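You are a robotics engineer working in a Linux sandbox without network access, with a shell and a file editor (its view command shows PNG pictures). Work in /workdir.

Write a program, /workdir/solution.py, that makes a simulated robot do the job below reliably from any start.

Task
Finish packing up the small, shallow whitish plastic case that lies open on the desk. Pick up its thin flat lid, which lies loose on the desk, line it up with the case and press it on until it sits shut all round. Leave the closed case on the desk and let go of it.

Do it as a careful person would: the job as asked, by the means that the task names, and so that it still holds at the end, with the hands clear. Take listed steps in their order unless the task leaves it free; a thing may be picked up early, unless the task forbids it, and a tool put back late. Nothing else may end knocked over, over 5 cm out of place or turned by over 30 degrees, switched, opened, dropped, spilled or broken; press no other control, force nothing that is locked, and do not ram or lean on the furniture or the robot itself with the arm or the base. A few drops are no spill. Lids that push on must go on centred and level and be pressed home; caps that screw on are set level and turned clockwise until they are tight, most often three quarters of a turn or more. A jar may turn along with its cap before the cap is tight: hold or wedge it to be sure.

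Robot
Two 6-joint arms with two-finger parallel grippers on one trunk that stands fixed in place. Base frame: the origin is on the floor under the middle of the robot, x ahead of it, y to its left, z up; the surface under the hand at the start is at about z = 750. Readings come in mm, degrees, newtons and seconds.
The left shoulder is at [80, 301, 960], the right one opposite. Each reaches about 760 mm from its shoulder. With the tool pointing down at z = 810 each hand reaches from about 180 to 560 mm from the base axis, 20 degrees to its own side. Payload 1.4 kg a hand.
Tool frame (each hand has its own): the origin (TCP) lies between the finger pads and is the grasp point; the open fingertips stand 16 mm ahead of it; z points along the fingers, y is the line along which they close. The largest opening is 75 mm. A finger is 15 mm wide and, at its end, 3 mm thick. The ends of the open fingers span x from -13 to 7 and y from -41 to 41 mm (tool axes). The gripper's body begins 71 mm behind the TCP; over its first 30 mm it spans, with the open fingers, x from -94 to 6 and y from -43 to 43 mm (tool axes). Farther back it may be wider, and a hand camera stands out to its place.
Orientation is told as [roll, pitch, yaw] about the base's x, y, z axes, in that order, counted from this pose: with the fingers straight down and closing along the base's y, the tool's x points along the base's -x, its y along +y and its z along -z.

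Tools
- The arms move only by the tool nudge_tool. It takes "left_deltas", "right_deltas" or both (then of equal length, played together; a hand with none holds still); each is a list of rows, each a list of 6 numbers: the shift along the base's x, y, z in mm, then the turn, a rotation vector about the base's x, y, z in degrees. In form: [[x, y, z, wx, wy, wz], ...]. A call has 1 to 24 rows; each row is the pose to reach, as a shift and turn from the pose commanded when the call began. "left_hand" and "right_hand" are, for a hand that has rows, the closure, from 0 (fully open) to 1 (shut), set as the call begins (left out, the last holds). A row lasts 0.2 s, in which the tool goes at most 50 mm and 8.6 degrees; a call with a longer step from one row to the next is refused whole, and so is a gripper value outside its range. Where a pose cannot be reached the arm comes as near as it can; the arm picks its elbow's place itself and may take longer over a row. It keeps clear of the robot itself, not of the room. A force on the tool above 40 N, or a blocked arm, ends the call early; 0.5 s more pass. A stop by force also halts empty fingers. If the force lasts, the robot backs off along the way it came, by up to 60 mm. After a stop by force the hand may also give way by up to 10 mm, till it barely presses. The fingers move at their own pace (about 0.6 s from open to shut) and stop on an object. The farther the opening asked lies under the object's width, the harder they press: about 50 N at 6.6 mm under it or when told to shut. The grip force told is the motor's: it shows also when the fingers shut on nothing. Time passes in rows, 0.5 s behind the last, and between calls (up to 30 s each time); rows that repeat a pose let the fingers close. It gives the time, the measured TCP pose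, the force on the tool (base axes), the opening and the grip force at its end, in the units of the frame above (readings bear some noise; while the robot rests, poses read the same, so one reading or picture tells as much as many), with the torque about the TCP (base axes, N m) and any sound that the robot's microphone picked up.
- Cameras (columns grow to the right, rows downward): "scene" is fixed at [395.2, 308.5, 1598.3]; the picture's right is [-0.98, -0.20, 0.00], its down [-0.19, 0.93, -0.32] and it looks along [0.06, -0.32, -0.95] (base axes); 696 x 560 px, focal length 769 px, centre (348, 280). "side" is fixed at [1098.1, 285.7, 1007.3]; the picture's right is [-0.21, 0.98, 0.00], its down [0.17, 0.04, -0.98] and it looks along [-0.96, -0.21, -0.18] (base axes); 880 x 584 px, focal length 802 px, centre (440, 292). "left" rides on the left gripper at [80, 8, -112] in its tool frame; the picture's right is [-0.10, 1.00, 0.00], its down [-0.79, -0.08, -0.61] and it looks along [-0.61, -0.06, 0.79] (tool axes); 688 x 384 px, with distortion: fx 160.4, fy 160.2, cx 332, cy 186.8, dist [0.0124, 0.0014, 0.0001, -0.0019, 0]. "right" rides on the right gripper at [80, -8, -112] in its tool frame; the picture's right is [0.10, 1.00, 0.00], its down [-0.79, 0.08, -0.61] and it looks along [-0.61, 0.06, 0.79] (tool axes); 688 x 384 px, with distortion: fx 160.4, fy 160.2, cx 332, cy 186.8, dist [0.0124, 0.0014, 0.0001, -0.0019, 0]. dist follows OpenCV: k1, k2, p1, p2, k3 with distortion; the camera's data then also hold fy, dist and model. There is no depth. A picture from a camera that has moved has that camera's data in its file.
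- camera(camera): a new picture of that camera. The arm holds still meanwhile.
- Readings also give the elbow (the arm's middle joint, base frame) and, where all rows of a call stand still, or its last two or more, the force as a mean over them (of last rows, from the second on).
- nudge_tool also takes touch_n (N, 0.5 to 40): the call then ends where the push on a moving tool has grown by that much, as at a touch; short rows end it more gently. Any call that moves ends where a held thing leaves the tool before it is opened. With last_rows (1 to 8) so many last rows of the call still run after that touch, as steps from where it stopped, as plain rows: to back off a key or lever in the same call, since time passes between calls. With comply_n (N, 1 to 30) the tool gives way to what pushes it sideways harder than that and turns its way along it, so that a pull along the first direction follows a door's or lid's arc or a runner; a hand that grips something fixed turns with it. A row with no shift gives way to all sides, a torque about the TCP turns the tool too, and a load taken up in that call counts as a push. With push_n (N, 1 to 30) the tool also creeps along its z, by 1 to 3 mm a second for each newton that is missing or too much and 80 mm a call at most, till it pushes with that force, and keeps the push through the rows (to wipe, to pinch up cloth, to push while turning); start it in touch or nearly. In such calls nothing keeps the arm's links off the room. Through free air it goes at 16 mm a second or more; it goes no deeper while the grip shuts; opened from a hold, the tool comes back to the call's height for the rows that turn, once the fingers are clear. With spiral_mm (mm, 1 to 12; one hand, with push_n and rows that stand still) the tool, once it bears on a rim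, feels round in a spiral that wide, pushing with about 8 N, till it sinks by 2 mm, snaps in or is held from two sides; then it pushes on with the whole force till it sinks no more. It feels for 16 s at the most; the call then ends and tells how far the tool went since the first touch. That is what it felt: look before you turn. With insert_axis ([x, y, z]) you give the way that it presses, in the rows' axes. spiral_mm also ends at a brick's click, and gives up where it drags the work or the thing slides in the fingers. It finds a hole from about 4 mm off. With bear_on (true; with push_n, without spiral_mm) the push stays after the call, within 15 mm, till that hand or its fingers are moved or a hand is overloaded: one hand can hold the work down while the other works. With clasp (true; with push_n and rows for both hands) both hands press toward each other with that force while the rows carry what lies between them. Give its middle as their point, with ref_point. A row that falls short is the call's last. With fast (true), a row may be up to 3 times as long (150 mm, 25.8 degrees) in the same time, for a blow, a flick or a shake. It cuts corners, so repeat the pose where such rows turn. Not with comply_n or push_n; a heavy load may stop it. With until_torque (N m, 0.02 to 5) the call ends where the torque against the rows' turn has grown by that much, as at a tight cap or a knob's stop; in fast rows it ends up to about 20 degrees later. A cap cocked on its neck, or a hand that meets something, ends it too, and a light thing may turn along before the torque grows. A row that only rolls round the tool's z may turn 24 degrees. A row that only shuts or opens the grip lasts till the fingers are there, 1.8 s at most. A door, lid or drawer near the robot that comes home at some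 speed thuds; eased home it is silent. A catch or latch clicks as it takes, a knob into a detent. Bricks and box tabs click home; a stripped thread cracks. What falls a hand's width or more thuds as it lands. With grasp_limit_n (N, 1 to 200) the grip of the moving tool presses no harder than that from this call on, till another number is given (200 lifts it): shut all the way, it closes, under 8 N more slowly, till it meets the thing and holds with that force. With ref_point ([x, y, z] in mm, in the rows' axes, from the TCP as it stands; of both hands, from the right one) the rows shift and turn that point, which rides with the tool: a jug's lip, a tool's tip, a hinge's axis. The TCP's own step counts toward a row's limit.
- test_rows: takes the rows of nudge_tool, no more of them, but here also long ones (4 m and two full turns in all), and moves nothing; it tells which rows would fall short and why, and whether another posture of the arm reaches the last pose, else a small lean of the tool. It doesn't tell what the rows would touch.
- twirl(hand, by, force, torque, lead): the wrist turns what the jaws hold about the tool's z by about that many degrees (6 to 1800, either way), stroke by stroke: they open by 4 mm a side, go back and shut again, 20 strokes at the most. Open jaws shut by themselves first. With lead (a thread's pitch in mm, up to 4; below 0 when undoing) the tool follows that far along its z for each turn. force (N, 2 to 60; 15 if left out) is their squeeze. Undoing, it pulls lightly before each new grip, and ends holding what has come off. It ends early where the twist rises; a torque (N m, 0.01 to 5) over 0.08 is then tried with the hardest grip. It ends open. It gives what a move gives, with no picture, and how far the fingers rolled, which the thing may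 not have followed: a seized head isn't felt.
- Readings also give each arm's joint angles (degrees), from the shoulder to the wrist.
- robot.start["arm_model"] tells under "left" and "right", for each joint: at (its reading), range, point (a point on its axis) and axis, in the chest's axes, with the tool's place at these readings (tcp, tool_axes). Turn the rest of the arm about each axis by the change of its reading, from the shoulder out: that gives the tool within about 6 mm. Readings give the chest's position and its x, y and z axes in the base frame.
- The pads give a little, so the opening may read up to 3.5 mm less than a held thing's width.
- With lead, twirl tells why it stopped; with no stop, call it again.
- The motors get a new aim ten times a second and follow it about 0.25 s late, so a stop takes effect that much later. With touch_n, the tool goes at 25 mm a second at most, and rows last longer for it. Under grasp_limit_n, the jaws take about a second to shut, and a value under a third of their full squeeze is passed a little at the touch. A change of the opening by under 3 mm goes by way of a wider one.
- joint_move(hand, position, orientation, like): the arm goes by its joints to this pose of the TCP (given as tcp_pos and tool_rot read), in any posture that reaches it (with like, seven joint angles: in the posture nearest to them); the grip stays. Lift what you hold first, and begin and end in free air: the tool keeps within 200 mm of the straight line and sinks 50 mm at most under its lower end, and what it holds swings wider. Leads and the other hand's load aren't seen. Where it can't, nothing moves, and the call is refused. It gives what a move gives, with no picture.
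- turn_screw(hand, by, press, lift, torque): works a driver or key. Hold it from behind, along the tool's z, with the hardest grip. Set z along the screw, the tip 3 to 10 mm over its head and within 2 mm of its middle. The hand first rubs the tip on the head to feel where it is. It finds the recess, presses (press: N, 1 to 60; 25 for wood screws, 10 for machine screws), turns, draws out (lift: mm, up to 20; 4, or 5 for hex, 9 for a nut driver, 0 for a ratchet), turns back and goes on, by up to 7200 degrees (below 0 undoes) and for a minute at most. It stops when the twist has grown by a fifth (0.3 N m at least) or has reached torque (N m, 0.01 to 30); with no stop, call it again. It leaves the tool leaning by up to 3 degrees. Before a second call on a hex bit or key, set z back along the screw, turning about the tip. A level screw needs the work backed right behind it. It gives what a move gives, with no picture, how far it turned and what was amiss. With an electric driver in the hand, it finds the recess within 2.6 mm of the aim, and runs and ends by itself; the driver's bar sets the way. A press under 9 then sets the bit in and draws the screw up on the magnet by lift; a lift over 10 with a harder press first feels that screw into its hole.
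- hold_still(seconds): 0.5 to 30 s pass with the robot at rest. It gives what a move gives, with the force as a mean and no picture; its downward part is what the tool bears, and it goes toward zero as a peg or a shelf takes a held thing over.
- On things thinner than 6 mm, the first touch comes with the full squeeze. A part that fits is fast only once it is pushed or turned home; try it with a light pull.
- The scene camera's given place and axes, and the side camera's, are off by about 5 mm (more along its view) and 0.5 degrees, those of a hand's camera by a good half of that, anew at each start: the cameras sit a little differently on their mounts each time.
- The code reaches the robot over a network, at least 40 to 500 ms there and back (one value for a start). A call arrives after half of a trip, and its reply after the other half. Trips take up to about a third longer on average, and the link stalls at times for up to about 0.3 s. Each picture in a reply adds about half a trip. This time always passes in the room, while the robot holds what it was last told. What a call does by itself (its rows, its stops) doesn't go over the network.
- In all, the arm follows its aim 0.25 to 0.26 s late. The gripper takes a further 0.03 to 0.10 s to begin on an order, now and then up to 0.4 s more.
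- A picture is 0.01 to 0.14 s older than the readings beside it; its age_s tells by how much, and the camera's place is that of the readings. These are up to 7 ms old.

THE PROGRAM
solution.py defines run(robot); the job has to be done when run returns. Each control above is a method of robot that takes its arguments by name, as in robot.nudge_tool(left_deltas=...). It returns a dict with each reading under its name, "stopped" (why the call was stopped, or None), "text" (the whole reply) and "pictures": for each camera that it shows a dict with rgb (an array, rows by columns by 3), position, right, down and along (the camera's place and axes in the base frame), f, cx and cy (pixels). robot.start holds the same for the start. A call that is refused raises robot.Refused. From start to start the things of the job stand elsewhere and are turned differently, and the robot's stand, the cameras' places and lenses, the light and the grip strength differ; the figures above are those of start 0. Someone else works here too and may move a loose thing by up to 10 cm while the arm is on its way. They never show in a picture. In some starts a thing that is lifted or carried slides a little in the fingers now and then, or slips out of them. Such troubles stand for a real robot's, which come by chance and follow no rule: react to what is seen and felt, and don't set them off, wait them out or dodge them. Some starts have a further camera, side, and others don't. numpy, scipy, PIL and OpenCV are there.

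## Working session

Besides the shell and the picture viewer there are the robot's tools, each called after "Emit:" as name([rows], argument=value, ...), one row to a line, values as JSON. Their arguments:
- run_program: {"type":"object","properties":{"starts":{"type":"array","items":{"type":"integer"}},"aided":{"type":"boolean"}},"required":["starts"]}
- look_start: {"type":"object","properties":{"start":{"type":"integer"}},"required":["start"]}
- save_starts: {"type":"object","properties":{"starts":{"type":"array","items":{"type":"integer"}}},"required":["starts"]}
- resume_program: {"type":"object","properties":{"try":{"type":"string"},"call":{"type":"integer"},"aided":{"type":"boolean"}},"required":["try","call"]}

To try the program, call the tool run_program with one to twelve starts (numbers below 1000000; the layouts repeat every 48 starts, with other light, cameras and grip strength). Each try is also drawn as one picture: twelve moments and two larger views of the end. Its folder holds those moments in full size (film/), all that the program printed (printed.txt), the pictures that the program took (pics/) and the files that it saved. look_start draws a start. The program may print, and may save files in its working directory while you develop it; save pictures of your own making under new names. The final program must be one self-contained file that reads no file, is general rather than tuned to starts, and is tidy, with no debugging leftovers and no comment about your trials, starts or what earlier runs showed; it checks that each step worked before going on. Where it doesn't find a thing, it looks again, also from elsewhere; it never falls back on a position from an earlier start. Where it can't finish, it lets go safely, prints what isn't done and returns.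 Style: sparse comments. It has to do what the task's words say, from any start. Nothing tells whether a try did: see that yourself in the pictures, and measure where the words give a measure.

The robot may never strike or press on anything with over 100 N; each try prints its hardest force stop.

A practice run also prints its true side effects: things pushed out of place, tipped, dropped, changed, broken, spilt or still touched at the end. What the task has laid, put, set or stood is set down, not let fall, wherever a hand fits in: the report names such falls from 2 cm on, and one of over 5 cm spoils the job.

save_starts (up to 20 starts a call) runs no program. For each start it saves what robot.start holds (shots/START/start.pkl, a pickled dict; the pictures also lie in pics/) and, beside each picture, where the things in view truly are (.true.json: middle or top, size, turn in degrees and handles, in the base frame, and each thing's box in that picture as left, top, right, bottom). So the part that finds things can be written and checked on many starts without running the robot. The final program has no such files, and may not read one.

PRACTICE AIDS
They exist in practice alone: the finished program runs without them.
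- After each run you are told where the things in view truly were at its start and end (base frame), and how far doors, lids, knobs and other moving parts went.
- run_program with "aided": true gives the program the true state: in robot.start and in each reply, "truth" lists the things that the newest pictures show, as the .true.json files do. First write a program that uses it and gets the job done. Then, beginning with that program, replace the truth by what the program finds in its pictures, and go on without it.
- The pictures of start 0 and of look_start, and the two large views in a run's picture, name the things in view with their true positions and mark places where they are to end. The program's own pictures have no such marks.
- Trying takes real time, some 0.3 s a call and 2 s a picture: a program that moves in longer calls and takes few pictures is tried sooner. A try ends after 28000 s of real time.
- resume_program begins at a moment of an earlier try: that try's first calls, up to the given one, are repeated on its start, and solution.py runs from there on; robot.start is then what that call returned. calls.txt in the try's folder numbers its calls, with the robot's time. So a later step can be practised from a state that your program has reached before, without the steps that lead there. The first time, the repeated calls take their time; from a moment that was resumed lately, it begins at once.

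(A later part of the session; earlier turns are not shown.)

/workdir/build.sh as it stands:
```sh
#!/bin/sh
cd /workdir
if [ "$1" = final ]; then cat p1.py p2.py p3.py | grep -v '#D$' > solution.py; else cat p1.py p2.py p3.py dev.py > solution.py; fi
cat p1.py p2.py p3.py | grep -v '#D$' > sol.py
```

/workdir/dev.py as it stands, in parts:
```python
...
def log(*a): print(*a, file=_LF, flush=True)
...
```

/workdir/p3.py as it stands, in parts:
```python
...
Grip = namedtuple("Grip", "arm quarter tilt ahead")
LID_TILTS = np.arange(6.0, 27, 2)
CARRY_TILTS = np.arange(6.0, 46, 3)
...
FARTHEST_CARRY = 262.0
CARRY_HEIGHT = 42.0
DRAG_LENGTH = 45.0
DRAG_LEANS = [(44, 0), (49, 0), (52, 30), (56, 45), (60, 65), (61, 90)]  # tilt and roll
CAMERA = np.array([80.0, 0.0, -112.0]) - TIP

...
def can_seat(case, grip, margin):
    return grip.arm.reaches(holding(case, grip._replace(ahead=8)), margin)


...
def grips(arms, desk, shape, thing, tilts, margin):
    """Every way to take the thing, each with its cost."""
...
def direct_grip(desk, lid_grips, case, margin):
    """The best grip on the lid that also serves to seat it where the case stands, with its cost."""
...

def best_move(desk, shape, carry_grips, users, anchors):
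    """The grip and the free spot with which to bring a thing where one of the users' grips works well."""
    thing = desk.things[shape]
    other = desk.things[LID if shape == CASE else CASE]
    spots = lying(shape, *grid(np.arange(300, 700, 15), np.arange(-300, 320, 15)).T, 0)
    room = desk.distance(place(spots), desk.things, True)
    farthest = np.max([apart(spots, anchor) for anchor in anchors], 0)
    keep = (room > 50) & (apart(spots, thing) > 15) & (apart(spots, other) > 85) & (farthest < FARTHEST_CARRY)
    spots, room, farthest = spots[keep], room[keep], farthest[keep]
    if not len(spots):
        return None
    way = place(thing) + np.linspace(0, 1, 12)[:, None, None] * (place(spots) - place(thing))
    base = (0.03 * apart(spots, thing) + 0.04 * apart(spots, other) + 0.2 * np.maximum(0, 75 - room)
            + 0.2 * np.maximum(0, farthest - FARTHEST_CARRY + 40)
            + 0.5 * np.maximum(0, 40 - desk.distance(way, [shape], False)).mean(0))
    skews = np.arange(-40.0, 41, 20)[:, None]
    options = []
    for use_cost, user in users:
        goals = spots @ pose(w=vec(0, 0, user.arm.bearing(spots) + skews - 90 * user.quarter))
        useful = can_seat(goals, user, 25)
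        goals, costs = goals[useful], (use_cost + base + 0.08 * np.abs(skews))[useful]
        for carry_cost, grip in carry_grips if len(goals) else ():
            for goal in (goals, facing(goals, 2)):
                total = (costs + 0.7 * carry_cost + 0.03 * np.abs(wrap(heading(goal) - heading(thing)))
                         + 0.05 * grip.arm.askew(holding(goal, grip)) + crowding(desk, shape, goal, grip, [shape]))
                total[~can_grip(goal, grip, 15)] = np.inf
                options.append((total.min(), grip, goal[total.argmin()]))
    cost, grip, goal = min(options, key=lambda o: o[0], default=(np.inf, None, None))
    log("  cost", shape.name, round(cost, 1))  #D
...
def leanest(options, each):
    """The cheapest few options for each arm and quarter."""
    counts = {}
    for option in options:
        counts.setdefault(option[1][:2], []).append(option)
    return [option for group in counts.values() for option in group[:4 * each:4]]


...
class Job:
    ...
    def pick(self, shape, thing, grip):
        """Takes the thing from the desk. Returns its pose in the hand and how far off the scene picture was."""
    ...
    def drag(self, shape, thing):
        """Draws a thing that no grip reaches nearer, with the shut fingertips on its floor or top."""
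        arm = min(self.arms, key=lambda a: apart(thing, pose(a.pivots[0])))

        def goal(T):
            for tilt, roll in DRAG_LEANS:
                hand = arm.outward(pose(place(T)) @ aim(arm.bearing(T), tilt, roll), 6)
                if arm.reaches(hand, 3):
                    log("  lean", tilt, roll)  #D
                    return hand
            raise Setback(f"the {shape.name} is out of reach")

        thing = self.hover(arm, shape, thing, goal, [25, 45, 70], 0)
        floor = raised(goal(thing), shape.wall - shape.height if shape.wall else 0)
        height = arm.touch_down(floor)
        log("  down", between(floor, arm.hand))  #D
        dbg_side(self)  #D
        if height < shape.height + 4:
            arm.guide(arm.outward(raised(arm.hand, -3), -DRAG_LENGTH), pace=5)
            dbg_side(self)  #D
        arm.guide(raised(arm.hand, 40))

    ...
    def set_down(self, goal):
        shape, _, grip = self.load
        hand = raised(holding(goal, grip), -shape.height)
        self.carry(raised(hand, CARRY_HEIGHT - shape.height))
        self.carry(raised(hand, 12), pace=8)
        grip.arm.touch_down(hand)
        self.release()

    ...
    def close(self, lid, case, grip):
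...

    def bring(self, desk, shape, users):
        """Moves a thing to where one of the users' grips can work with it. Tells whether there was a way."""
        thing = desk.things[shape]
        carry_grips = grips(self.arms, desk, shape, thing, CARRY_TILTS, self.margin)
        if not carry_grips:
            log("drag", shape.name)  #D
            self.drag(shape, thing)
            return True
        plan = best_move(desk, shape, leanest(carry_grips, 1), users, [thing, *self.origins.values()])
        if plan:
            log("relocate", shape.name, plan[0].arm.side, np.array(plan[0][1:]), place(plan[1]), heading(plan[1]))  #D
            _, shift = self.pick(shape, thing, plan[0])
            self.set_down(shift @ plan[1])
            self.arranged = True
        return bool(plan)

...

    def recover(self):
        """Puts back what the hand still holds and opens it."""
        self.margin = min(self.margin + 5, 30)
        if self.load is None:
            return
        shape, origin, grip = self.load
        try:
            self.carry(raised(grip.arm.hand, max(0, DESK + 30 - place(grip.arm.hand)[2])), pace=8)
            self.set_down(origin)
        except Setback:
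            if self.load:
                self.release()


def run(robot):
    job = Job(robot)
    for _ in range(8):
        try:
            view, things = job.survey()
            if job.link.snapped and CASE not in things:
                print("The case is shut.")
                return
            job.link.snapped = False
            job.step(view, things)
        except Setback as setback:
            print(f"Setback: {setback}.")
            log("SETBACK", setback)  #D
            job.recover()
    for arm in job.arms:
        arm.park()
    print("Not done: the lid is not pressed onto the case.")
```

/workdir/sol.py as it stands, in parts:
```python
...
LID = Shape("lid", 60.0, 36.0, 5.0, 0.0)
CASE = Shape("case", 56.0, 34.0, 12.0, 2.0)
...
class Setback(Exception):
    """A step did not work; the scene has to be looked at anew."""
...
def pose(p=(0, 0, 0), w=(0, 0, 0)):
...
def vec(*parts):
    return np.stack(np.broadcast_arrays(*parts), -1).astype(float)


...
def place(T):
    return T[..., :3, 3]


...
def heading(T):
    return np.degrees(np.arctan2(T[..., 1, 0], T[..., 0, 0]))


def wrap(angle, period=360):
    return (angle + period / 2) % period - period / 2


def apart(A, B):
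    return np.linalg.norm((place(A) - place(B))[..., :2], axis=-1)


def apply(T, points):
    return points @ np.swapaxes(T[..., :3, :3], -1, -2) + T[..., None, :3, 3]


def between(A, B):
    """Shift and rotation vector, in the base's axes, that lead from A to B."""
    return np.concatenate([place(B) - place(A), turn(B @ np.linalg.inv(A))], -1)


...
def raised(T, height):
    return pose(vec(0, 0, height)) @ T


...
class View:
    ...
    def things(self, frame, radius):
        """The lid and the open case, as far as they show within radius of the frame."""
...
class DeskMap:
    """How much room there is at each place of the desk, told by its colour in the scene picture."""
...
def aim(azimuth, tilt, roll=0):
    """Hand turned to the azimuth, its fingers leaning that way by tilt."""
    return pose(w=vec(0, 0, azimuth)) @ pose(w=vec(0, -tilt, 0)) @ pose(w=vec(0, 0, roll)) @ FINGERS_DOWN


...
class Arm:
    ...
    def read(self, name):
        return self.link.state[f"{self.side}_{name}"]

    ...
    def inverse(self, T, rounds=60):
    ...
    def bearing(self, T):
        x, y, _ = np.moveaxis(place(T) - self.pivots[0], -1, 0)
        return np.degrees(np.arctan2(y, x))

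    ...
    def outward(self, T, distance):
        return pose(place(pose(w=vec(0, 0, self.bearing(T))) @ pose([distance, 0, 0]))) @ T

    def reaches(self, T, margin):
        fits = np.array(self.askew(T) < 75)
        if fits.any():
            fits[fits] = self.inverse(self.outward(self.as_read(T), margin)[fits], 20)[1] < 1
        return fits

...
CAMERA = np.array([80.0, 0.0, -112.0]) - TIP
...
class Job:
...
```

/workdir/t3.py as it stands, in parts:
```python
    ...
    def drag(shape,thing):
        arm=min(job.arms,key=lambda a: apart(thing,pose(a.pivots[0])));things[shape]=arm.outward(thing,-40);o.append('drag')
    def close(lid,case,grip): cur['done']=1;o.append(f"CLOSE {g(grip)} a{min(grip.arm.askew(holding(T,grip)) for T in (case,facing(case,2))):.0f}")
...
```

```bash
cd /workdir && python3 - <<'E'
import pickle,types
from sol import *
np.set_printoptions(precision=1,suppress=True,linewidth=200)
d=pickle.load(open('shots/0/start.pkl','rb'))
job=Job(types.SimpleNamespace(start=d));a=job.arms[0]
print(a.limits, a.zero); print(a.pivots); print(a.axes); print(a.home)
r=np.arange(450,800,2.0)
for tilt in (30,36,40,44,48,52,56,60,64,70):
    o=[]
    for roll in (0,15,30,45,65,90,120,150,180):
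        T=pose(vec(a.pivots[0,0]+r,a.pivots[0,1],752))@aim(0,tilt,roll)
        ok=a.inverse(T,60)[1]<1
        cam=apply(T[0],CAMERA[None])[0,2]-750
        o.append(f"{r[ok].max() if ok.any() else 0:.0f}({cam:.0f})")
    print(tilt,*o)
E
grep -h "survey" runs/02[1-4]*/log.txt | wc -l; for d in runs/02[1-4]*; do echo $d $(grep "survey" $d/log.txt | sed 's/array//g; s/  */ /g; s/survey//; s/755. ,//; s/762. ,//' | uniq | head -3 | tr -d "{}()'" | tr '\n' '|'); done
```

```text
[[-146.  -86.   28.  -86.    4. -116.]
 [ 171.  116.  173.   86.  176.  116.]] [-3.6 25.7 87.1 67.2 90.  -4.1]
[[  59.9  300.1  919.1]
 [  79.9  301.3  960. ]
 [ 193.9  308.4 1198. ]
 [ 442.6  324.1 1158.6]
 [ 482.1  326.6 1084.7]
 [ 442.7  324.1 1049.3]]
[[ 0.   0.  -1. ]
 [-0.1  1.   0. ]
 [-0.1  1.   0. ]
 [-0.1  1.   0. ]
 [ 1.   0.1  0. ]
 [-0.   0.   1. ]]
[[ -1.    0.    0.  393.7]
 [  0.    1.   -0.  324.4]
 [ -0.   -0.   -1.  902.3]
 [  0.    0.    0.    1. ]]
30 616(75) 618(77) 622(80) 628(86) 640(97) 658(113) 676(132) 0(145) 0(150)
36 642(61) 642(63) 646(67) 652(74) 664(87) 680(106) 654(128) 0(144) 0(150)
40 658(52) 660(53) 662(58) 668(66) 678(80) 694(100) 636(124) 0(142) 0(148)
44 674(42) 676(44) 678(49) 684(57) 692(72) 706(94) 612(120) 0(139) 0(146)
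48 690(32) 690(34) 692(39) 698(48) 706(64) 718(88) 588(116) 0(136) 0(143)
52 704(22) 704(24) 706(30) 710(39) 718(56) 728(81) 560(110) 0(132) 0(140)
56 716(11) 716(14) 718(20) 722(30) 728(47) 738(74) 528(105) 0(127) 0(136)
60 728(1) 728(3) 730(10) 732(20) 738(39) 744(66) 496(98) 0(122) 0(131)
64 738(-9) 738(-7) 740(-0) 742(10) 746(30) 750(58) 460(92) 0(116) 0(126)
70 750(-25) 750(-22) 750(-15) 752(-4) 754(16) 756(46) 0(81) 0(107) 0(116)
81
runs/021_start0 lid: [519.7, -8.7, 45. ], case: [589.8, 226.9, 55. ]| lid: [519.7, -8.7, 45. ], case: [646.1, 159.2, 32. ]| lid: [519.7, -8.7, 45. ], case: [589.4, 169. , 73. ]|
runs/021_start10 lid: [541.6, -47.6, 45. ], case: [631.3, -20.7, 145. ]| lid: [525.1, -70.9, 50. ], case: [ 539.5, -132. , 160. ]| lid: [523.2, -75.9, 45. ], case: [ 513.1, -198.6, 170. ]|
runs/021_start2 lid: [473.7, -54.7, 45. ], case: [657.8, 141. , 72. ]| lid: [473.7, -54.7, 45. ], case: [553. , 118.5, 70. ]| lid: [470.2, -55.4, 45. ], case: [553. , 118.5, 70. ]|
runs/021_start3 lid: [480.8, -56.1, 45. ], case: [616.6, 36.1, 42. ]| lid: [480.8, -56.1, 45. ], case: [ 488.7, -157.3, 37. ]| lid: [ 485.8, -149.4, 40. ]|
runs/021_start6 lid: [470.9, -50.4, 45. ], case: [586.3, 167.7, 147. ]| lid: [470.9, -50.4, 45. ], case: [603.2, 219.4, 130. ]| lid: [469.5, -50.4, 45. ], case: [603.2, 219.4, 130. ]|
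runs/021_start8 lid: [485. , 23.1, 45. ], case: [615., 116., 762., 90.]| lid: [485. , 23.1, 45. ], case: [550., 87., 762., 90.]| lid: [542., 93., 755., 90.]|
runs/022_start11 lid: [473.7, -53.2, 45. ], case: [545.2, -63.8, 45. ]|
runs/022_start37 lid: [436.3, -89.3, 45. ], case: [527.6, -18.4, 170. ]|
runs/023_start11 lid: [473.7, -53.2, 45. ], case: [545.2, -63.8, 45. ]| lid: [549.4, -62.4, 45. ]|
runs/023_start14 lid: [507. , -4.4, 45. ], case: [548.1, 194.9, 15. ]| lid: [507. , -4.4, 45. ], case: [422.3, 33.7, 40. ]| lid: [504.8, -8. , 45. ], case: [417.7, 40.7, 32. ]|
runs/023_start19 lid: [437.7, -75.2, 45. ], case: [592.3, 161.9, 60. ]| lid: [437.7, -75.2, 45. ], case: [421.2, 17.6, 83. ]| lid: [419.9, 15.8, 80. ]|
runs/023_start21 lid: [480.1, 30.9, 45. ], case: [612.4, 277.3, 8. ]| lid: [480.1, 30.9, 45. ], case: [569.1, 217.1, 10. ]| lid: [480.1, 30.9, 45. ], case: [500.8, 130.1, 70. ]|
runs/023_start22 lid: [429.2, -14.3, 45. ], case: [459.7, 219. , 52. ]| lid: [429.2, -14.3, 45. ], case: [351.4, 56.4, 45. ]| lid: [435.5, -15.1, 45. ], case: [351.4, 56.4, 45. ]|
runs/023_start36 lid: [507.7, -90. , 45. ], case: [517.4, 100.7, 15. ]| lid: [507.7, -90. , 45. ], case: [437.3, -31. , 35. ]| lid: [437.4, -34.6, 35. ]|
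runs/024_start1 lid: [430.6, -85.1, 45. ], case: [676.9, 22.7, 130. ]| lid: [430.6, -85.1, 45. ], case: [663.2, 28.9, 132. ]| lid: [430.6, -85.1, 45. ], case: [435., -3., 762., 0.]|
runs/024_start26 lid: [504.1, -15.8, 45. ], case: [730.5, 96.3, 100. ]| lid: [504.1, -15.8, 45. ], case: [715.2, 100.7, 95. ]| lid: [504.1, -15.8, 45. ], case: [697.6, 106.2, 95. ]|
runs/024_start29 lid: [512.6, -8.7, 45. ], case: [739.8, 68.1, 75. ]| lid: [512.6, -8.7, 45. ], case: [713.5, 74.1, 75. ]| lid: [512.6, -8.7, 45. ], case: [684. , 84.1, 75. ]|
runs/024_start31 lid: [543.7, -46.9, 45. ], case: [747.4, 173.4, 10. ]| lid: [543.7, -46.9, 45. ], case: [726.5, 177. , 7. ]| lid: [543.7, -46.9, 45. ], case: [706.2, 180.2, 5. ]|
runs/024_start7 lid: [478. , -43.3, 45. ], case: [723.5, 57.6, 65. ]| lid: [478. , -43.3, 45. ], case: [698.6, 65.8, 68. ]| lid: [478. , -43.3, 45. ], case: [672.4, 75.8, 68. ]|
```

```bash
cd /workdir && python3 - <<'E'
s=open('p3.py').read()
def rep(a,b):
    global s
    assert s.count(a)==1,(s.count(a),a)
    s=s.replace(a,b)
rep('''DRAG_LENGTH = 45.0
DRAG_LEANS = [(44, 0), (49, 0), (52, 30), (56, 45), (60, 65), (61, 90)]  # tilt and roll
''','''DRAG_LENGTH = 75.0
# tilt, roll and how far past the thing's middle the fingertips come down
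DRAG_LEANS = [(44, 0, 6), (49, 0, 6), (52, 30, 6), (56, 45, 6), (56, 45, 0), (60, 65, 0), (62, 90, 0), (66, 90, -8)]
''')
rep('''def best_move(desk, shape, carry_grips, users, anchors):''','''def best_move(desk, shape, carry_grips, users, anchors, slack):''')
rep('''    keep = (room > 50) & (apart(spots, thing) > 15) & (apart(spots, other) > 85) & (farthest < FARTHEST_CARRY)
''','''    keep = (room > 50 - slack / 2) & (apart(spots, other) > 85 - slack) & (farthest < FARTHEST_CARRY + slack)
''')
rep('''        useful = can_seat(goals, user, 25)
''','''        useful = can_seat(goals, user, 25 - slack / 2)
        useful &= apart(goals, thing) + np.abs(wrap(heading(goals) - heading(thing), 180)) > 20
''')
rep('''        def goal(T):
            for tilt, roll in DRAG_LEANS:
                hand = arm.outward(pose(place(T)) @ aim(arm.bearing(T), tilt, roll), 6)
                if arm.reaches(hand, 3):
                    log("  lean", tilt, roll)  #D
                    return hand
            raise Setback(f"the {shape.name} is out of reach")
''','''        leans = list(DRAG_LEANS)

        def goal(T):
            while leans:
                tilt, roll, ahead = leans[0]
                hand = arm.outward(pose(place(T)) @ aim(arm.bearing(T), tilt, roll), ahead)
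                if arm.reaches(hand, 3):
                    return hand
                leans.pop(0)
            raise Setback(f"the {shape.name} is out of reach")
''')
rep('''        log("  down", between(floor, arm.hand))  #D''','''        log("  down", between(floor, arm.hand), "lean", leans[0])  #D''')
rep('''arm.outward(raised(arm.hand, -3), -DRAG_LENGTH)''','''arm.outward(raised(arm.hand, -2), -DRAG_LENGTH)''')
a=s.index('    def bring(self');b=s.index('    def recover(self')
s=s[:a]+'''    def bring(self, desk, shape, users, margin, slack):
        """Moves a thing to where one of the users' grips can work with it. Tells whether there was a way."""
        thing = desk.things[shape]
        carry_grips = grips(self.arms, desk, shape, thing, CARRY_TILTS, margin)
        if not carry_grips:
            log("drag", shape.name)  #D
            self.drag(shape, thing)
            return True
        anchors = [thing, self.origins[LID], self.origins[shape]]
        plan = best_move(desk, shape, leanest(carry_grips, 1), users, anchors, slack)
        if plan:
            log("relocate", shape.name, plan[0].arm.side, np.array(plan[0][1:]), place(plan[1]), heading(plan[1]))  #D
            _, shift = self.pick(shape, thing, plan[0])
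            self.set_down(shift @ plan[1])
            self.arranged = True
        return bool(plan)

    def step(self, view, things):
        """Closes the case if one arm reaches both parts well; else moves one of them to that end."""
        if len(things) < 2:
            raise Setback("the lid or the case is not in sight")
        desk = DeskMap(view, things)
        lid, case = things[LID], things[CASE]
        self.origins = {**things, **self.origins}
        near = apart(case, self.origins[LID]) < FARTHEST_CARRY + 18
        usual = [(tilt + 15 * quarter, Grip(arm, quarter, tilt, 0))
                 for arm in self.arms for quarter in (0, 1) for tilt in (10, 17, 24)]
        for margin, slack in ((self.margin, 0), (10, 16)):
            lid_grips = grips(self.arms, desk, LID, lid, LID_TILTS, margin)
            cost, grip = direct_grip(desk, lid_grips, case, margin)
            handy = grip and near and (cost < 30 or self.arranged)
            if not handy and self.bring(desk, CASE, leanest(lid_grips, 3), margin, slack):
                return
            if grip and (near or slack):
                log("direct", grip.arm.side, np.array(grip[1:]), round(cost))  #D
                return self.close(lid, case, grip)
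        seating = [(cost, grip) for cost, grip in usual if near and direct_grip(desk, [(0, grip)], case, 20)[1]]
        for shape, users in ((LID, seating), (CASE, usual), (LID, usual)):
            if users and any(self.bring(desk, shape, users, 10, slack) for slack in (0, 16)):
                return
        raise Setback("there is no place to work at")

'''+s[b:]
rep("    for _ in range(8):\n        try:","    for _ in range(14):\n        try:")
open('p3.py','w').write(s)
E
sed -i 's/things\[shape\]=arm.outward(thing,-40)/things[shape]=arm.outward(thing,-50)/' t3.py
./build.sh dev; time python3 t3.py "[31,26,29,30,34,21,10,0]"
```

```text
31 [544. -47.][748. 175.] | drag | case lw42>[540. 105.] t-32 a0 | lid rw21>[405. -90.] t-74 a60 | CLOSE lw14 a0 16s
26 [504. -16.][731.  96.] | drag | case ll45>[585. 195.] t-18 a0 | CLOSE ll20 a0 6s
29 [513.  -9.][740.  68.] | drag | drag | case ll36>[540. -90.] t-31 a7 | CLOSE rw18 a20 7s
30 [515. -77.][700.  92.] | drag | drag | case lw33>[480.  15.] t9 a71 | CLOSE rw16 a0 7s
34 [518. -14.][725.  38.] | drag | drag | case ll39>[ 525. -105.] t-17 a26 | CLOSE rw18 a0 7s
21 [480.  31.][612. 277.] | case lw21>[510. 120.] t21 a50 | CLOSE ll8 a40 6s
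10 [542. -48.][630. -21.] | case rl42>[465.   0.] t32 a50 | CLOSE rw20 a40 4s
0 [520.  -9.][590. 227.] | case ll18>[450.  45.] t-14 a15 | CLOSE rw20 a0 4s
real	0m58.471s
user	0m59.142s
sys	0m0.903s
```

Emit:
run_program(starts=[31,26,30,4,5,9,27,2,10,20], aided=true)

```text
start 31: the program ran to its end; ended at 174 s after 83 calls; force stops 0; side effects: none; picture: runs/025_start31/film.png
truly, at the start (base frame, mm): small plastic case middle [747.0, 171.0, 756.0], turned 10.0 degrees; plastic case lid middle [544.0, -49.0, 752.0], turned -135.0 degrees; pen middle [644.0, -219.0, 755.0], turned -65.0 degrees; stubby screwdriver middle [700.0, -148.0, 766.0], turned -25.0 degrees
truly, at the end (base frame, mm): small plastic case middle [561.0, 65.0, 756.0], turned -22.0 degrees; kitchen scale tare button middle [254.0, -572.0, 769.0], slid to -0.0 (shut 0.0, open 2.0); kitchen scale middle [354.0, -594.0, 759.0], turned -135.0 degrees; dock power button middle [560.0, -645.0, 802.0], slid to -0.0 (shut 0.0, open 2.0); cereal bowl middle [601.0, -544.0, 784.0], turned -135.0 degrees; drive dock middle [552.0, -693.0, 776.0], turned -135.0 degrees
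truly, parts that move: kitchen scale tare button slides from 0 (shut) to 2 (open) mm: -0 at the start, -0 to -0 on the way, -0 at the end; dock copy button slides from 0 (shut) to 2 (open) mm: -0 at the start, -0 to -0 on the way, -0 at the end; dock power button slides from 0 (shut) to 2 (open) mm: -0 at the start, -0 to -0 on the way, -0 at the end; left control key slides from 0 (shut) to 4 (open) mm: -0 at the start, -0 to -0 on the way, -0 at the end; system key slides from 0 (shut) to 4 (open) mm: -0 at the start, -0 to -0 on the way, -0 at the end; left alt key slides from 0 (shut) to 4 (open) mm: -0 at the start, -0 to -0 on the way, -0 at the end; left shift key slides from 0 (shut) to 4 (open) mm: -0 at the start, -0 to -0 on the way, -0 at the end; z key slides from 0 (shut) to 4 (open) mm: -0 at the start, -0 to -0 on the way, -0 at the end
The case is shut.

start 26: the program ran to its end; ended at 158 s after 80 calls; force stops 0; side effects: none; picture: runs/025_start26/film.png
truly, at the start (base frame, mm): small plastic case middle [735.0, 99.0, 756.0], turned 98.0 degrees; plastic case lid middle [509.0, -14.0, 752.0], turned -135.0 degrees; pen middle [608.0, -184.0, 755.0], turned -65.0 degrees; stubby screwdriver middle [665.0, -113.0, 766.0], turned -25.0 degrees
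truly, at the end (base frame, mm): small plastic case middle [548.0, 79.0, 756.0], turned 69.0 degrees; kitchen scale tare button middle [218.0, -537.0, 769.0], slid to -0.0 (shut 0.0, open 2.0); kitchen scale middle [318.0, -559.0, 759.0], turned -135.0 degrees; cereal bowl middle [566.0, -509.0, 784.0], turned -135.0 degrees; drive dock middle [516.0, -658.0, 776.0], turned -135.0 degrees
truly, parts that move: kitchen scale tare button slides from 0 (shut) to 2 (open) mm: -0 at the start, -0 to -0 on the way, -0 at the end; dock copy button slides from 0 (shut) to 2 (open) mm: -0 at the start, -0 to -0 on the way, -0 at the end; dock power button slides from 0 (shut) to 2 (open) mm: -0 at the start, -0 to -0 on the way, -0 at the end; system key slides from 0 (shut) to 4 (open) mm: -0 at the start, -0 to -0 on the way, -0 at the end; left control key slides from 0 (shut) to 4 (open) mm: -0 at the start, -0 to -0 on the way, -0 at the end; left alt key slides from 0 (shut) to 4 (open) mm: -0 at the start, -0 to -0 on the way, -0 at the end; left shift key slides from 0 (shut) to 4 (open) mm: -0 at the start, -0 to -0 on the way, -0 at the end; z key slides from 0 (shut) to 4 (open) mm: -0 at the start, -0 to -0 on the way, -0 at the end
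The case is shut.

start 30: the program ran to its end; ended at 164 s after 80 calls; force stops 0; side effects: none; picture: runs/025_start30/film.png
truly, at the start (base frame, mm): small plastic case middle [696.0, 83.0, 756.0], turned 26.0 degrees; plastic case lid middle [509.0, -85.0, 752.0], turned -135.0 degrees; pen middle [608.0, -255.0, 755.0], turned -65.0 degrees; stubby screwdriver middle [665.0, -184.0, 766.0], turned -25.0 degrees; right control key middle [744.0, -312.0, 775.0], slid to -0.0 (shut 0.0, open 4.0)
truly, at the end (base frame, mm): small plastic case middle [477.0, 7.0, 756.0], turned 33.0 degrees; kitchen scale tare button middle [218.0, -607.0, 769.0], slid to -0.0 (shut 0.0, open 2.0); kitchen scale middle [318.0, -629.0, 759.0], turned -135.0 degrees; cereal bowl middle [566.0, -580.0, 784.0], turned -135.0 degrees; dock copy button middle [468.0, -737.0, 802.0], slid to -0.0 (shut 0.0, open 2.0); drive dock middle [516.0, -728.0, 776.0], turned -135.0 degrees; pen middle [608.0, -255.0, 755.0], turned -65.0 degrees; computer mouse middle [686.0, -431.0, 769.0], turned -129.0 degrees
truly, parts that move: right control key slides from 0 (shut) to 4 (open) mm: -0 at the start, -0 to -0 on the way, -0 at the end; kitchen scale tare button slides from 0 (shut) to 2 (open) mm: -0 at the start, -0 to -0 on the way, -0 at the end; dock power button slides from 0 (shut) to 2 (open) mm: -0 at the start, -0 to -0 on the way, -0 at the end; dock copy button slides from 0 (shut) to 2 (open) mm: -0 at the start, -0 to -0 on the way, -0 at the end; left control key slides from 0 (shut) to 4 (open) mm: -0 at the start, -0 to -0 on the way, -0 at the end; system key slides from 0 (shut) to 4 (open) mm: -0 at the start, -0 to -0 on the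 way, -0 at the end; left alt key slides from 0 (shut) to 4 (open) mm: -0 at the start, -0 to -0 on the way, -0 at the end; left shift key slides from 0 (shut) to 4 (open) mm: -0 at the start, -0 to -0 on the way, -0 at the end
The case is shut.

start 4: the program ran to its end; ended at 134 s after 67 calls; force stops 0; side effects: none; picture: runs/025_start4/film.png
truly, at the start (base frame, mm): small plastic case middle [644.0, 98.0, 756.0], turned 109.0 degrees; plastic case lid middle [438.0, -85.0, 752.0], turned -135.0 degrees; pen middle [537.0, -254.0, 755.0], turned -65.0 degrees; stubby screwdriver middle [594.0, -184.0, 766.0], turned -25.0 degrees
truly, at the end (base frame, mm): small plastic case middle [424.0, 5.0, 756.0], turned 82.0 degrees; kitchen scale middle [248.0, -629.0, 759.0], turned -135.0 degrees; kitchen scale tare button middle [148.0, -607.0, 769.0], slid to -0.0 (shut 0.0, open 2.0); cereal bowl middle [495.0, -580.0, 784.0], turned -135.0 degrees; drive dock middle [446.0, -728.0, 776.0], turned -135.0 degrees; pen middle [537.0, -254.0, 755.0], turned -65.0 degrees; computer mouse middle [615.0, -431.0, 769.0], turned -129.0 degrees
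truly, parts that move: dock power button slides from 0 (shut) to 2 (open) mm: -0 at the start, -0 to -0 on the way, -0 at the end; dock copy button slides from 0 (shut) to 2 (open) mm: -0 at the start, -0 to -0 on the way, -0 at the end; left control key slides from 0 (shut) to 4 (open) mm: -0 at the start, -0 to -0 on the way, -0 at the end; system key slides from 0 (shut) to 4 (open) mm: -0 at the start, -0 to -0 on the way, -0 at the end; left alt key slides from 0 (shut) to 4 (open) mm: -0 at the start, -0 to -0 on the way, -0 at the end; left shift key slides from 0 (shut) to 4 (open) mm: -0 at the start, -0 to -0 on the way, -0 at the end; z key slides from 0 (shut) to 4 (open) mm: -0 at the start, -0 to -0 on the way, -0 at the end; x key slides from 0 (shut) to 4 (open) mm: -0 at the start, -0 to -0 on the way, -0 at the end
Setback: the right arm was stopped: stopped in row 6 (right hand): the held thing left the tool; the commanded pose is now the measured one.
The case is shut.

start 5: the program ran to its end; ended at 103 s after 50 calls; force stops 0; side effects: none; picture: runs/025_start5/film.png
truly, at the start (base frame, mm): small plastic case middle [588.0, 18.0, 756.0], turned 133.0 degrees; plastic case lid middle [474.0, -49.0, 752.0], turned -135.0 degrees; pen middle [573.0, -219.0, 755.0], turned -65.0 degrees; stubby screwdriver middle [629.0, -148.0, 766.0], turned -25.0 degrees
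truly, at the end (base frame, mm): small plastic case middle [467.0, -136.0, 756.0], turned 164.0 degrees; kitchen scale middle [283.0, -594.0, 759.0], turned -135.0 degrees; kitchen scale tare button middle [183.0, -572.0, 769.0], slid to -0.0 (shut 0.0, open 2.0); cereal bowl middle [530.0, -544.0, 784.0], turned -135.0 degrees; dock copy button middle [433.0, -701.0, 802.0], slid to -0.0 (shut 0.0, open 2.0); drive dock middle [481.0, -693.0, 776.0], turned -135.0 degrees; plastic case lid middle [467.0, -136.0, 763.0], turned 165.0 degrees; computer mouse middle [651.0, -396.0, 769.0], turned -129.0 degrees; pen middle [573.0, -219.0, 755.0], turned -65.0 degrees
truly, parts that move: kitchen scale tare button slides from 0 (shut) to 2 (open) mm: -0 at the start, -0 to -0 on the way, -0 at the end; dock power button slides from 0 (shut) to 2 (open) mm: -0 at the start, -0 to -0 on the way, -0 at the end; dock copy button slides from 0 (shut) to 2 (open) mm: -0 at the start, -0 to -0 on the way, -0 at the end; space key slides from 0 (shut) to 4 (open) mm: -0 at the start, -0 to -0 on the way, -0 at the end; left alt key slides from 0 (shut) to 4 (open) mm: -0 at the start, -0 to -0 on the way, -0 at the end; system key slides from 0 (shut) to 4 (open) mm: -0 at the start, -0 to -0 on the way, -0 at the end; right alt key slides from 0 (shut) to 4 (open) mm: -0 at the start, -0 to -0 on the way, -0 at the end; left control key slides from 0 (shut) to 4 (open) mm: -0 at the start, -0 to -0 on the way, -0 at the end
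The case is shut.

start 9: the program ran to its end; ended at 90 s after 50 calls; force stops 0; side effects: none; picture: runs/025_start9/film.png
truly, at the start (base frame, mm): small plastic case middle [678.0, 217.0, 756.0], turned -71.0 degrees; plastic case lid middle [509.0, -14.0, 752.0], turned -135.0 degrees; pen middle [608.0, -184.0, 755.0], turned -65.0 degrees; stubby screwdriver middle [665.0, -113.0, 766.0], turned -25.0 degrees
truly, at the end (base frame, mm): small plastic case middle [518.0, 84.0, 756.0], turned -114.0 degrees; kitchen scale tare button middle [219.0, -537.0, 769.0], slid to -0.0 (shut 0.0, open 2.0); kitchen scale middle [318.0, -559.0, 759.0], turned -135.0 degrees; cereal bowl middle [566.0, -509.0, 784.0], turned -135.0 degrees; drive dock middle [516.0, -658.0, 776.0], turned -135.0 degrees
truly, parts that move: kitchen scale tare button slides from 0 (shut) to 2 (open) mm: -0 at the start, -0 to -0 on the way, -0 at the end; dock copy button slides from 0 (shut) to 2 (open) mm: -0 at the start, -0 to -0 on the way, -0 at the end; dock power button slides from 0 (shut) to 2 (open) mm: -0 at the start, -0 to -0 on the way, -0 at the end; left control key slides from 0 (shut) to 4 (open) mm: -0 at the start, -0 to -0 on the way, -0 at the end; system key slides from 0 (shut) to 4 (open) mm: -0 at the start, -0 to -0 on the way, -0 at the end; left alt key slides from 0 (shut) to 4 (open) mm: -0 at the start, -0 to -0 on the way, -0 at the end; left shift key slides from 0 (shut) to 4 (open) mm: -0 at the start, -0 to -0 on the way, -0 at the end; z key slides from 0 (shut) to 4 (open) mm: -0 at the start, -0 to -0 on the way, -0 at the end
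The case is shut.

start 27: the program ran to its end; ended at 135 s after 66 calls; force stops 0; side effects: none; picture: runs/025_start27/film.png
truly, at the start (base frame, mm): small plastic case middle [533.0, 259.0, 756.0], turned 109.0 degrees; plastic case lid middle [474.0, 21.0, 752.0], turned -135.0 degrees; pen middle [573.0, -148.0, 755.0], turned -65.0 degrees; stubby screwdriver middle [629.0, -78.0, 766.0], turned -25.0 degrees
truly, at the end (base frame, mm): small plastic case middle [408.0, 79.0, 756.0], turned 45.0 degrees; kitchen scale middle [283.0, -523.0, 759.0], turned -135.0 degrees; kitchen scale tare button middle [183.0, -501.0, 769.0], slid to -0.0 (shut 0.0, open 2.0); dock power button middle [489.0, -574.0, 802.0], slid to -0.0 (shut 0.0, open 2.0); cereal bowl middle [530.0, -474.0, 784.0], turned -135.0 degrees; drive dock middle [481.0, -622.0, 776.0], turned -135.0 degrees; plastic case lid middle [408.0, 79.0, 763.0], turned -134.0 degrees; computer mouse middle [651.0, -325.0, 769.0], turned -129.0 degrees
truly, parts that move: kitchen scale tare button slides from 0 (shut) to 2 (open) mm: -0 at the start, -0 to -0 on the way, -0 at the end; dock copy button slides from 0 (shut) to 2 (open) mm: -0 at the start, -0 to -0 on the way, -0 at the end; dock power button slides from 0 (shut) to 2 (open) mm: -0 at the start, -0 to -0 on the way, -0 at the end; left control key slides from 0 (shut) to 4 (open) mm: -0 at the start, -0 to -0 on the way, -0 at the end; system key slides from 0 (shut) to 4 (open) mm: -0 at the start, -0 to -0 on the way, -0 at the end; left alt key slides from 0 (shut) to 4 (open) mm: -0 at the start, -0 to -0 on the way, -0 at the end; space key slides from 0 (shut) to 4 (open) mm: -0 at the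 start, -0 to -0 on the way, -0 at the end; left shift key slides from 0 (shut) to 4 (open) mm: -0 at the start, -0 to -0 on the way, -0 at the end
Setback: the left arm was stopped: stopped in row 5 (left hand): the held thing left the tool; the commanded pose is now the measured one.
The case is shut.

start 2: the program ran to its end; ended at 160 s after 75 calls; force stops 0; side effects: none; picture: runs/025_start2/film.png
truly, at the start (base frame, mm): small plastic case middle [659.0, 148.0, 756.0], turned 75.0 degrees; plastic case lid middle [474.0, -49.0, 752.0], turned -135.0 degrees; pen middle [573.0, -219.0, 755.0], turned -65.0 degrees; stubby screwdriver middle [629.0, -148.0, 766.0], turned -25.0 degrees
truly, at the end (base frame, mm): small plastic case middle [502.0, 40.0, 756.0], turned 39.0 degrees; kitchen scale middle [283.0, -594.0, 759.0], turned -135.0 degrees; kitchen scale tare button middle [183.0, -572.0, 769.0], slid to -0.0 (shut 0.0, open 2.0); cereal bowl middle [530.0, -544.0, 784.0], turned -135.0 degrees; drive dock middle [481.0, -693.0, 776.0], turned -135.0 degrees; computer mouse middle [651.0, -396.0, 769.0], turned -129.0 degrees; pen middle [573.0, -219.0, 755.0], turned -65.0 degrees
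truly, parts that move: dock power button slides from 0 (shut) to 2 (open) mm: -0 at the start, -0 to -0 on the way, -0 at the end; left control key slides from 0 (shut) to 4 (open) mm: -0 at the start, -0 to -0 on the way, -0 at the end; system key slides from 0 (shut) to 4 (open) mm: -0 at the start, -0 to -0 on the way, -0 at the end; left alt key slides from 0 (shut) to 4 (open) mm: -0 at the start, -0 to -0 on the way, -0 at the end; left shift key slides from 0 (shut) to 4 (open) mm: -0 at the start, -0 to -0 on the way, -0 at the end; z key slides from 0 (shut) to 4 (open) mm: -0 at the start, -0 to -0 on the way, -0 at the end; x key slides from 0 (shut) to 4 (open) mm: -0 at the start, -0 to -0 on the way, -0 at the end; space key slides from 0 (shut) to 4 (open) mm: -0 at the start, -0 to -0 on the way, -0 at the end
Setback: the case is not where it was.
Setback: the case is not where it was.
The case is shut.

start 10: the program ran to its end; ended at 259 s after 140 calls; force stops 0; side effects: none; picture: runs/025_start10/film.png
truly, at the start (base frame, mm): small plastic case middle [635.0, -23.0, 756.0], turned 144.0 degrees; plastic case lid middle [544.0, -49.0, 752.0], turned -135.0 degrees; pen middle [644.0, -219.0, 755.0], turned -65.0 degrees
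truly, at the end (base frame, mm): small plastic case middle [555.0, -138.0, 756.0], turned 158.0 degrees; kitchen scale tare button middle [254.0, -572.0, 769.0], slid to -0.0 (shut 0.0, open 2.0); kitchen scale middle [354.0, -594.0, 759.0], turned -135.0 degrees; dock copy button middle [504.0, -701.0, 802.0], slid to -0.0 (shut 0.0, open 2.0); cereal bowl middle [601.0, -544.0, 784.0], turned -135.0 degrees; drive dock middle [552.0, -693.0, 776.0], turned -135.0 degrees
truly, parts that move: kitchen scale tare button slides from 0 (shut) to 2 (open) mm: -0 at the start, -0 to -0 on the way, -0 at the end; dock copy button slides from 0 (shut) to 2 (open) mm: -0 at the start, -0 to -0 on the way, -0 at the end; dock power button slides from 0 (shut) to 2 (open) mm: -0 at the start, -0 to -0 on the way, -0 at the end; space key slides from 0 (shut) to 4 (open) mm: -0 at the start, -0 to -0 on the way, -0 at the end; right alt key slides from 0 (shut) to 4 (open) mm: -0 at the start, -0 to -0 on the way, -0 at the end; function key slides from 0 (shut) to 4 (open) mm: -0 at the start, -0 to -0 on the way, -0 at the end; menu key slides from 0 (shut) to 4 (open) mm: -0 at the start, -0 to -0 on the way, -0 at the end; left alt key slides from 0 (shut) to 4 (open) mm: -0 at the start, -0 to -0 on the way, -0 at the end
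Setback: the left arm was stopped: stopped in row 10 (left hand): the held thing left the tool; the commanded pose is now the measured one.
Setback: the case is not where it was.
Setback: the case is not where it was.
Setback: the case is out of reach for this grip on the lid.
The case is shut.

start 20: the program ran to its end; ended at 130 s after 65 calls; force stops 0; side effects: none; picture: runs/025_start20/film.png
truly, at the start (base frame, mm): small plastic case middle [680.0, -76.0, 756.0], turned -135.0 degrees; plastic case lid middle [474.0, -120.0, 752.0], turned -135.0 degrees; pen middle [573.0, -290.0, 755.0], turned -65.0 degrees; stubby screwdriver middle [629.0, -219.0, 766.0], turned -25.0 degrees; computer mouse middle [651.0, -467.0, 769.0], turned -129.0 degrees; right control key middle [709.0, -347.0, 775.0], slid to -0.0 (shut 0.0, open 4.0); menu key middle [723.0, -328.0, 775.0], slid to -0.0 (shut 0.0, open 4.0); function key middle [738.0, -310.0, 775.0], slid to -0.0 (shut 0.0, open 4.0); right shift key middle [732.0, -347.0, 776.0], slid to -0.0 (shut 0.0, open 4.0); right alt key middle [752.0, -291.0, 775.0], slid to -0.0 (shut 0.0, open 4.0); enter key middle [744.0, -363.0, 776.0], slid to -0.0 (shut 0.0, open 4.0); slash key middle [754.0, -319.0, 775.0], slid to -0.0 (shut 0.0, open 4.0); cereal bowl middle [530.0, -615.0, 784.0], turned -135.0 degrees; full stop key middle [766.0, -304.0, 775.0], slid to -0.0 (shut 0.0, open 4.0); backslash key middle [755.0, -380.0, 777.0], slid to -0.0 (shut 0.0, open 4.0); comma key middle [778.0, -289.0, 775.0], slid to -0.0 (shut 0.0, open 4.0)
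truly, at the end (base frame, mm): small plastic case middle [491.0, -212.0, 756.0], turned -166.0 degrees; kitchen scale tare button middle [183.0, -643.0, 769.0], slid to -0.0 (shut 0.0, open 2.0); kitchen scale middle [283.0, -665.0, 759.0], turned -135.0 degrees; cereal bowl middle [530.0, -615.0, 784.0], turned -135.0 degrees; plastic case lid middle [491.0, -212.0, 763.0], turned -167.0 degrees; pen middle [573.0, -290.0, 755.0], turned -65.0 degrees; drive dock middle [481.0, -764.0, 776.0], turned -135.0 degrees; computer mouse middle [651.0, -467.0, 769.0], turned -129.0 degrees
truly, parts that move: right control key slides from 0 (shut) to 4 (open) mm: -0 at the start, -0 to -0 on the way, -0 at the end; menu key slides from 0 (shut) to 4 (open) mm: -0 at the start, -0 to -0 on the way, -0 at the end; function key slides from 0 (shut) to 4 (open) mm: -0 at the start, -0 to -0 on the way, -0 at the end; right shift key slides from 0 (shut) to 4 (open) mm: -0 at the start, -0 to -0 on the way, -0 at the end; right alt key slides from 0 (shut) to 4 (open) mm: -0 at the start, -0 to -0 on the way, -0 at the end; enter key slides from 0 (shut) to 4 (open) mm: -0 at the start, -0 to -0 on the way, -0 at the end; slash key slides from 0 (shut) to 4 (open) mm: -0 at the start, -0 to -0 on the way, -0 at the end; full stop key slides from 0 (shut) to 4 (open) mm: -0 at the start, -0 to -0 on the way, -0 at the end
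The case is shut.
```

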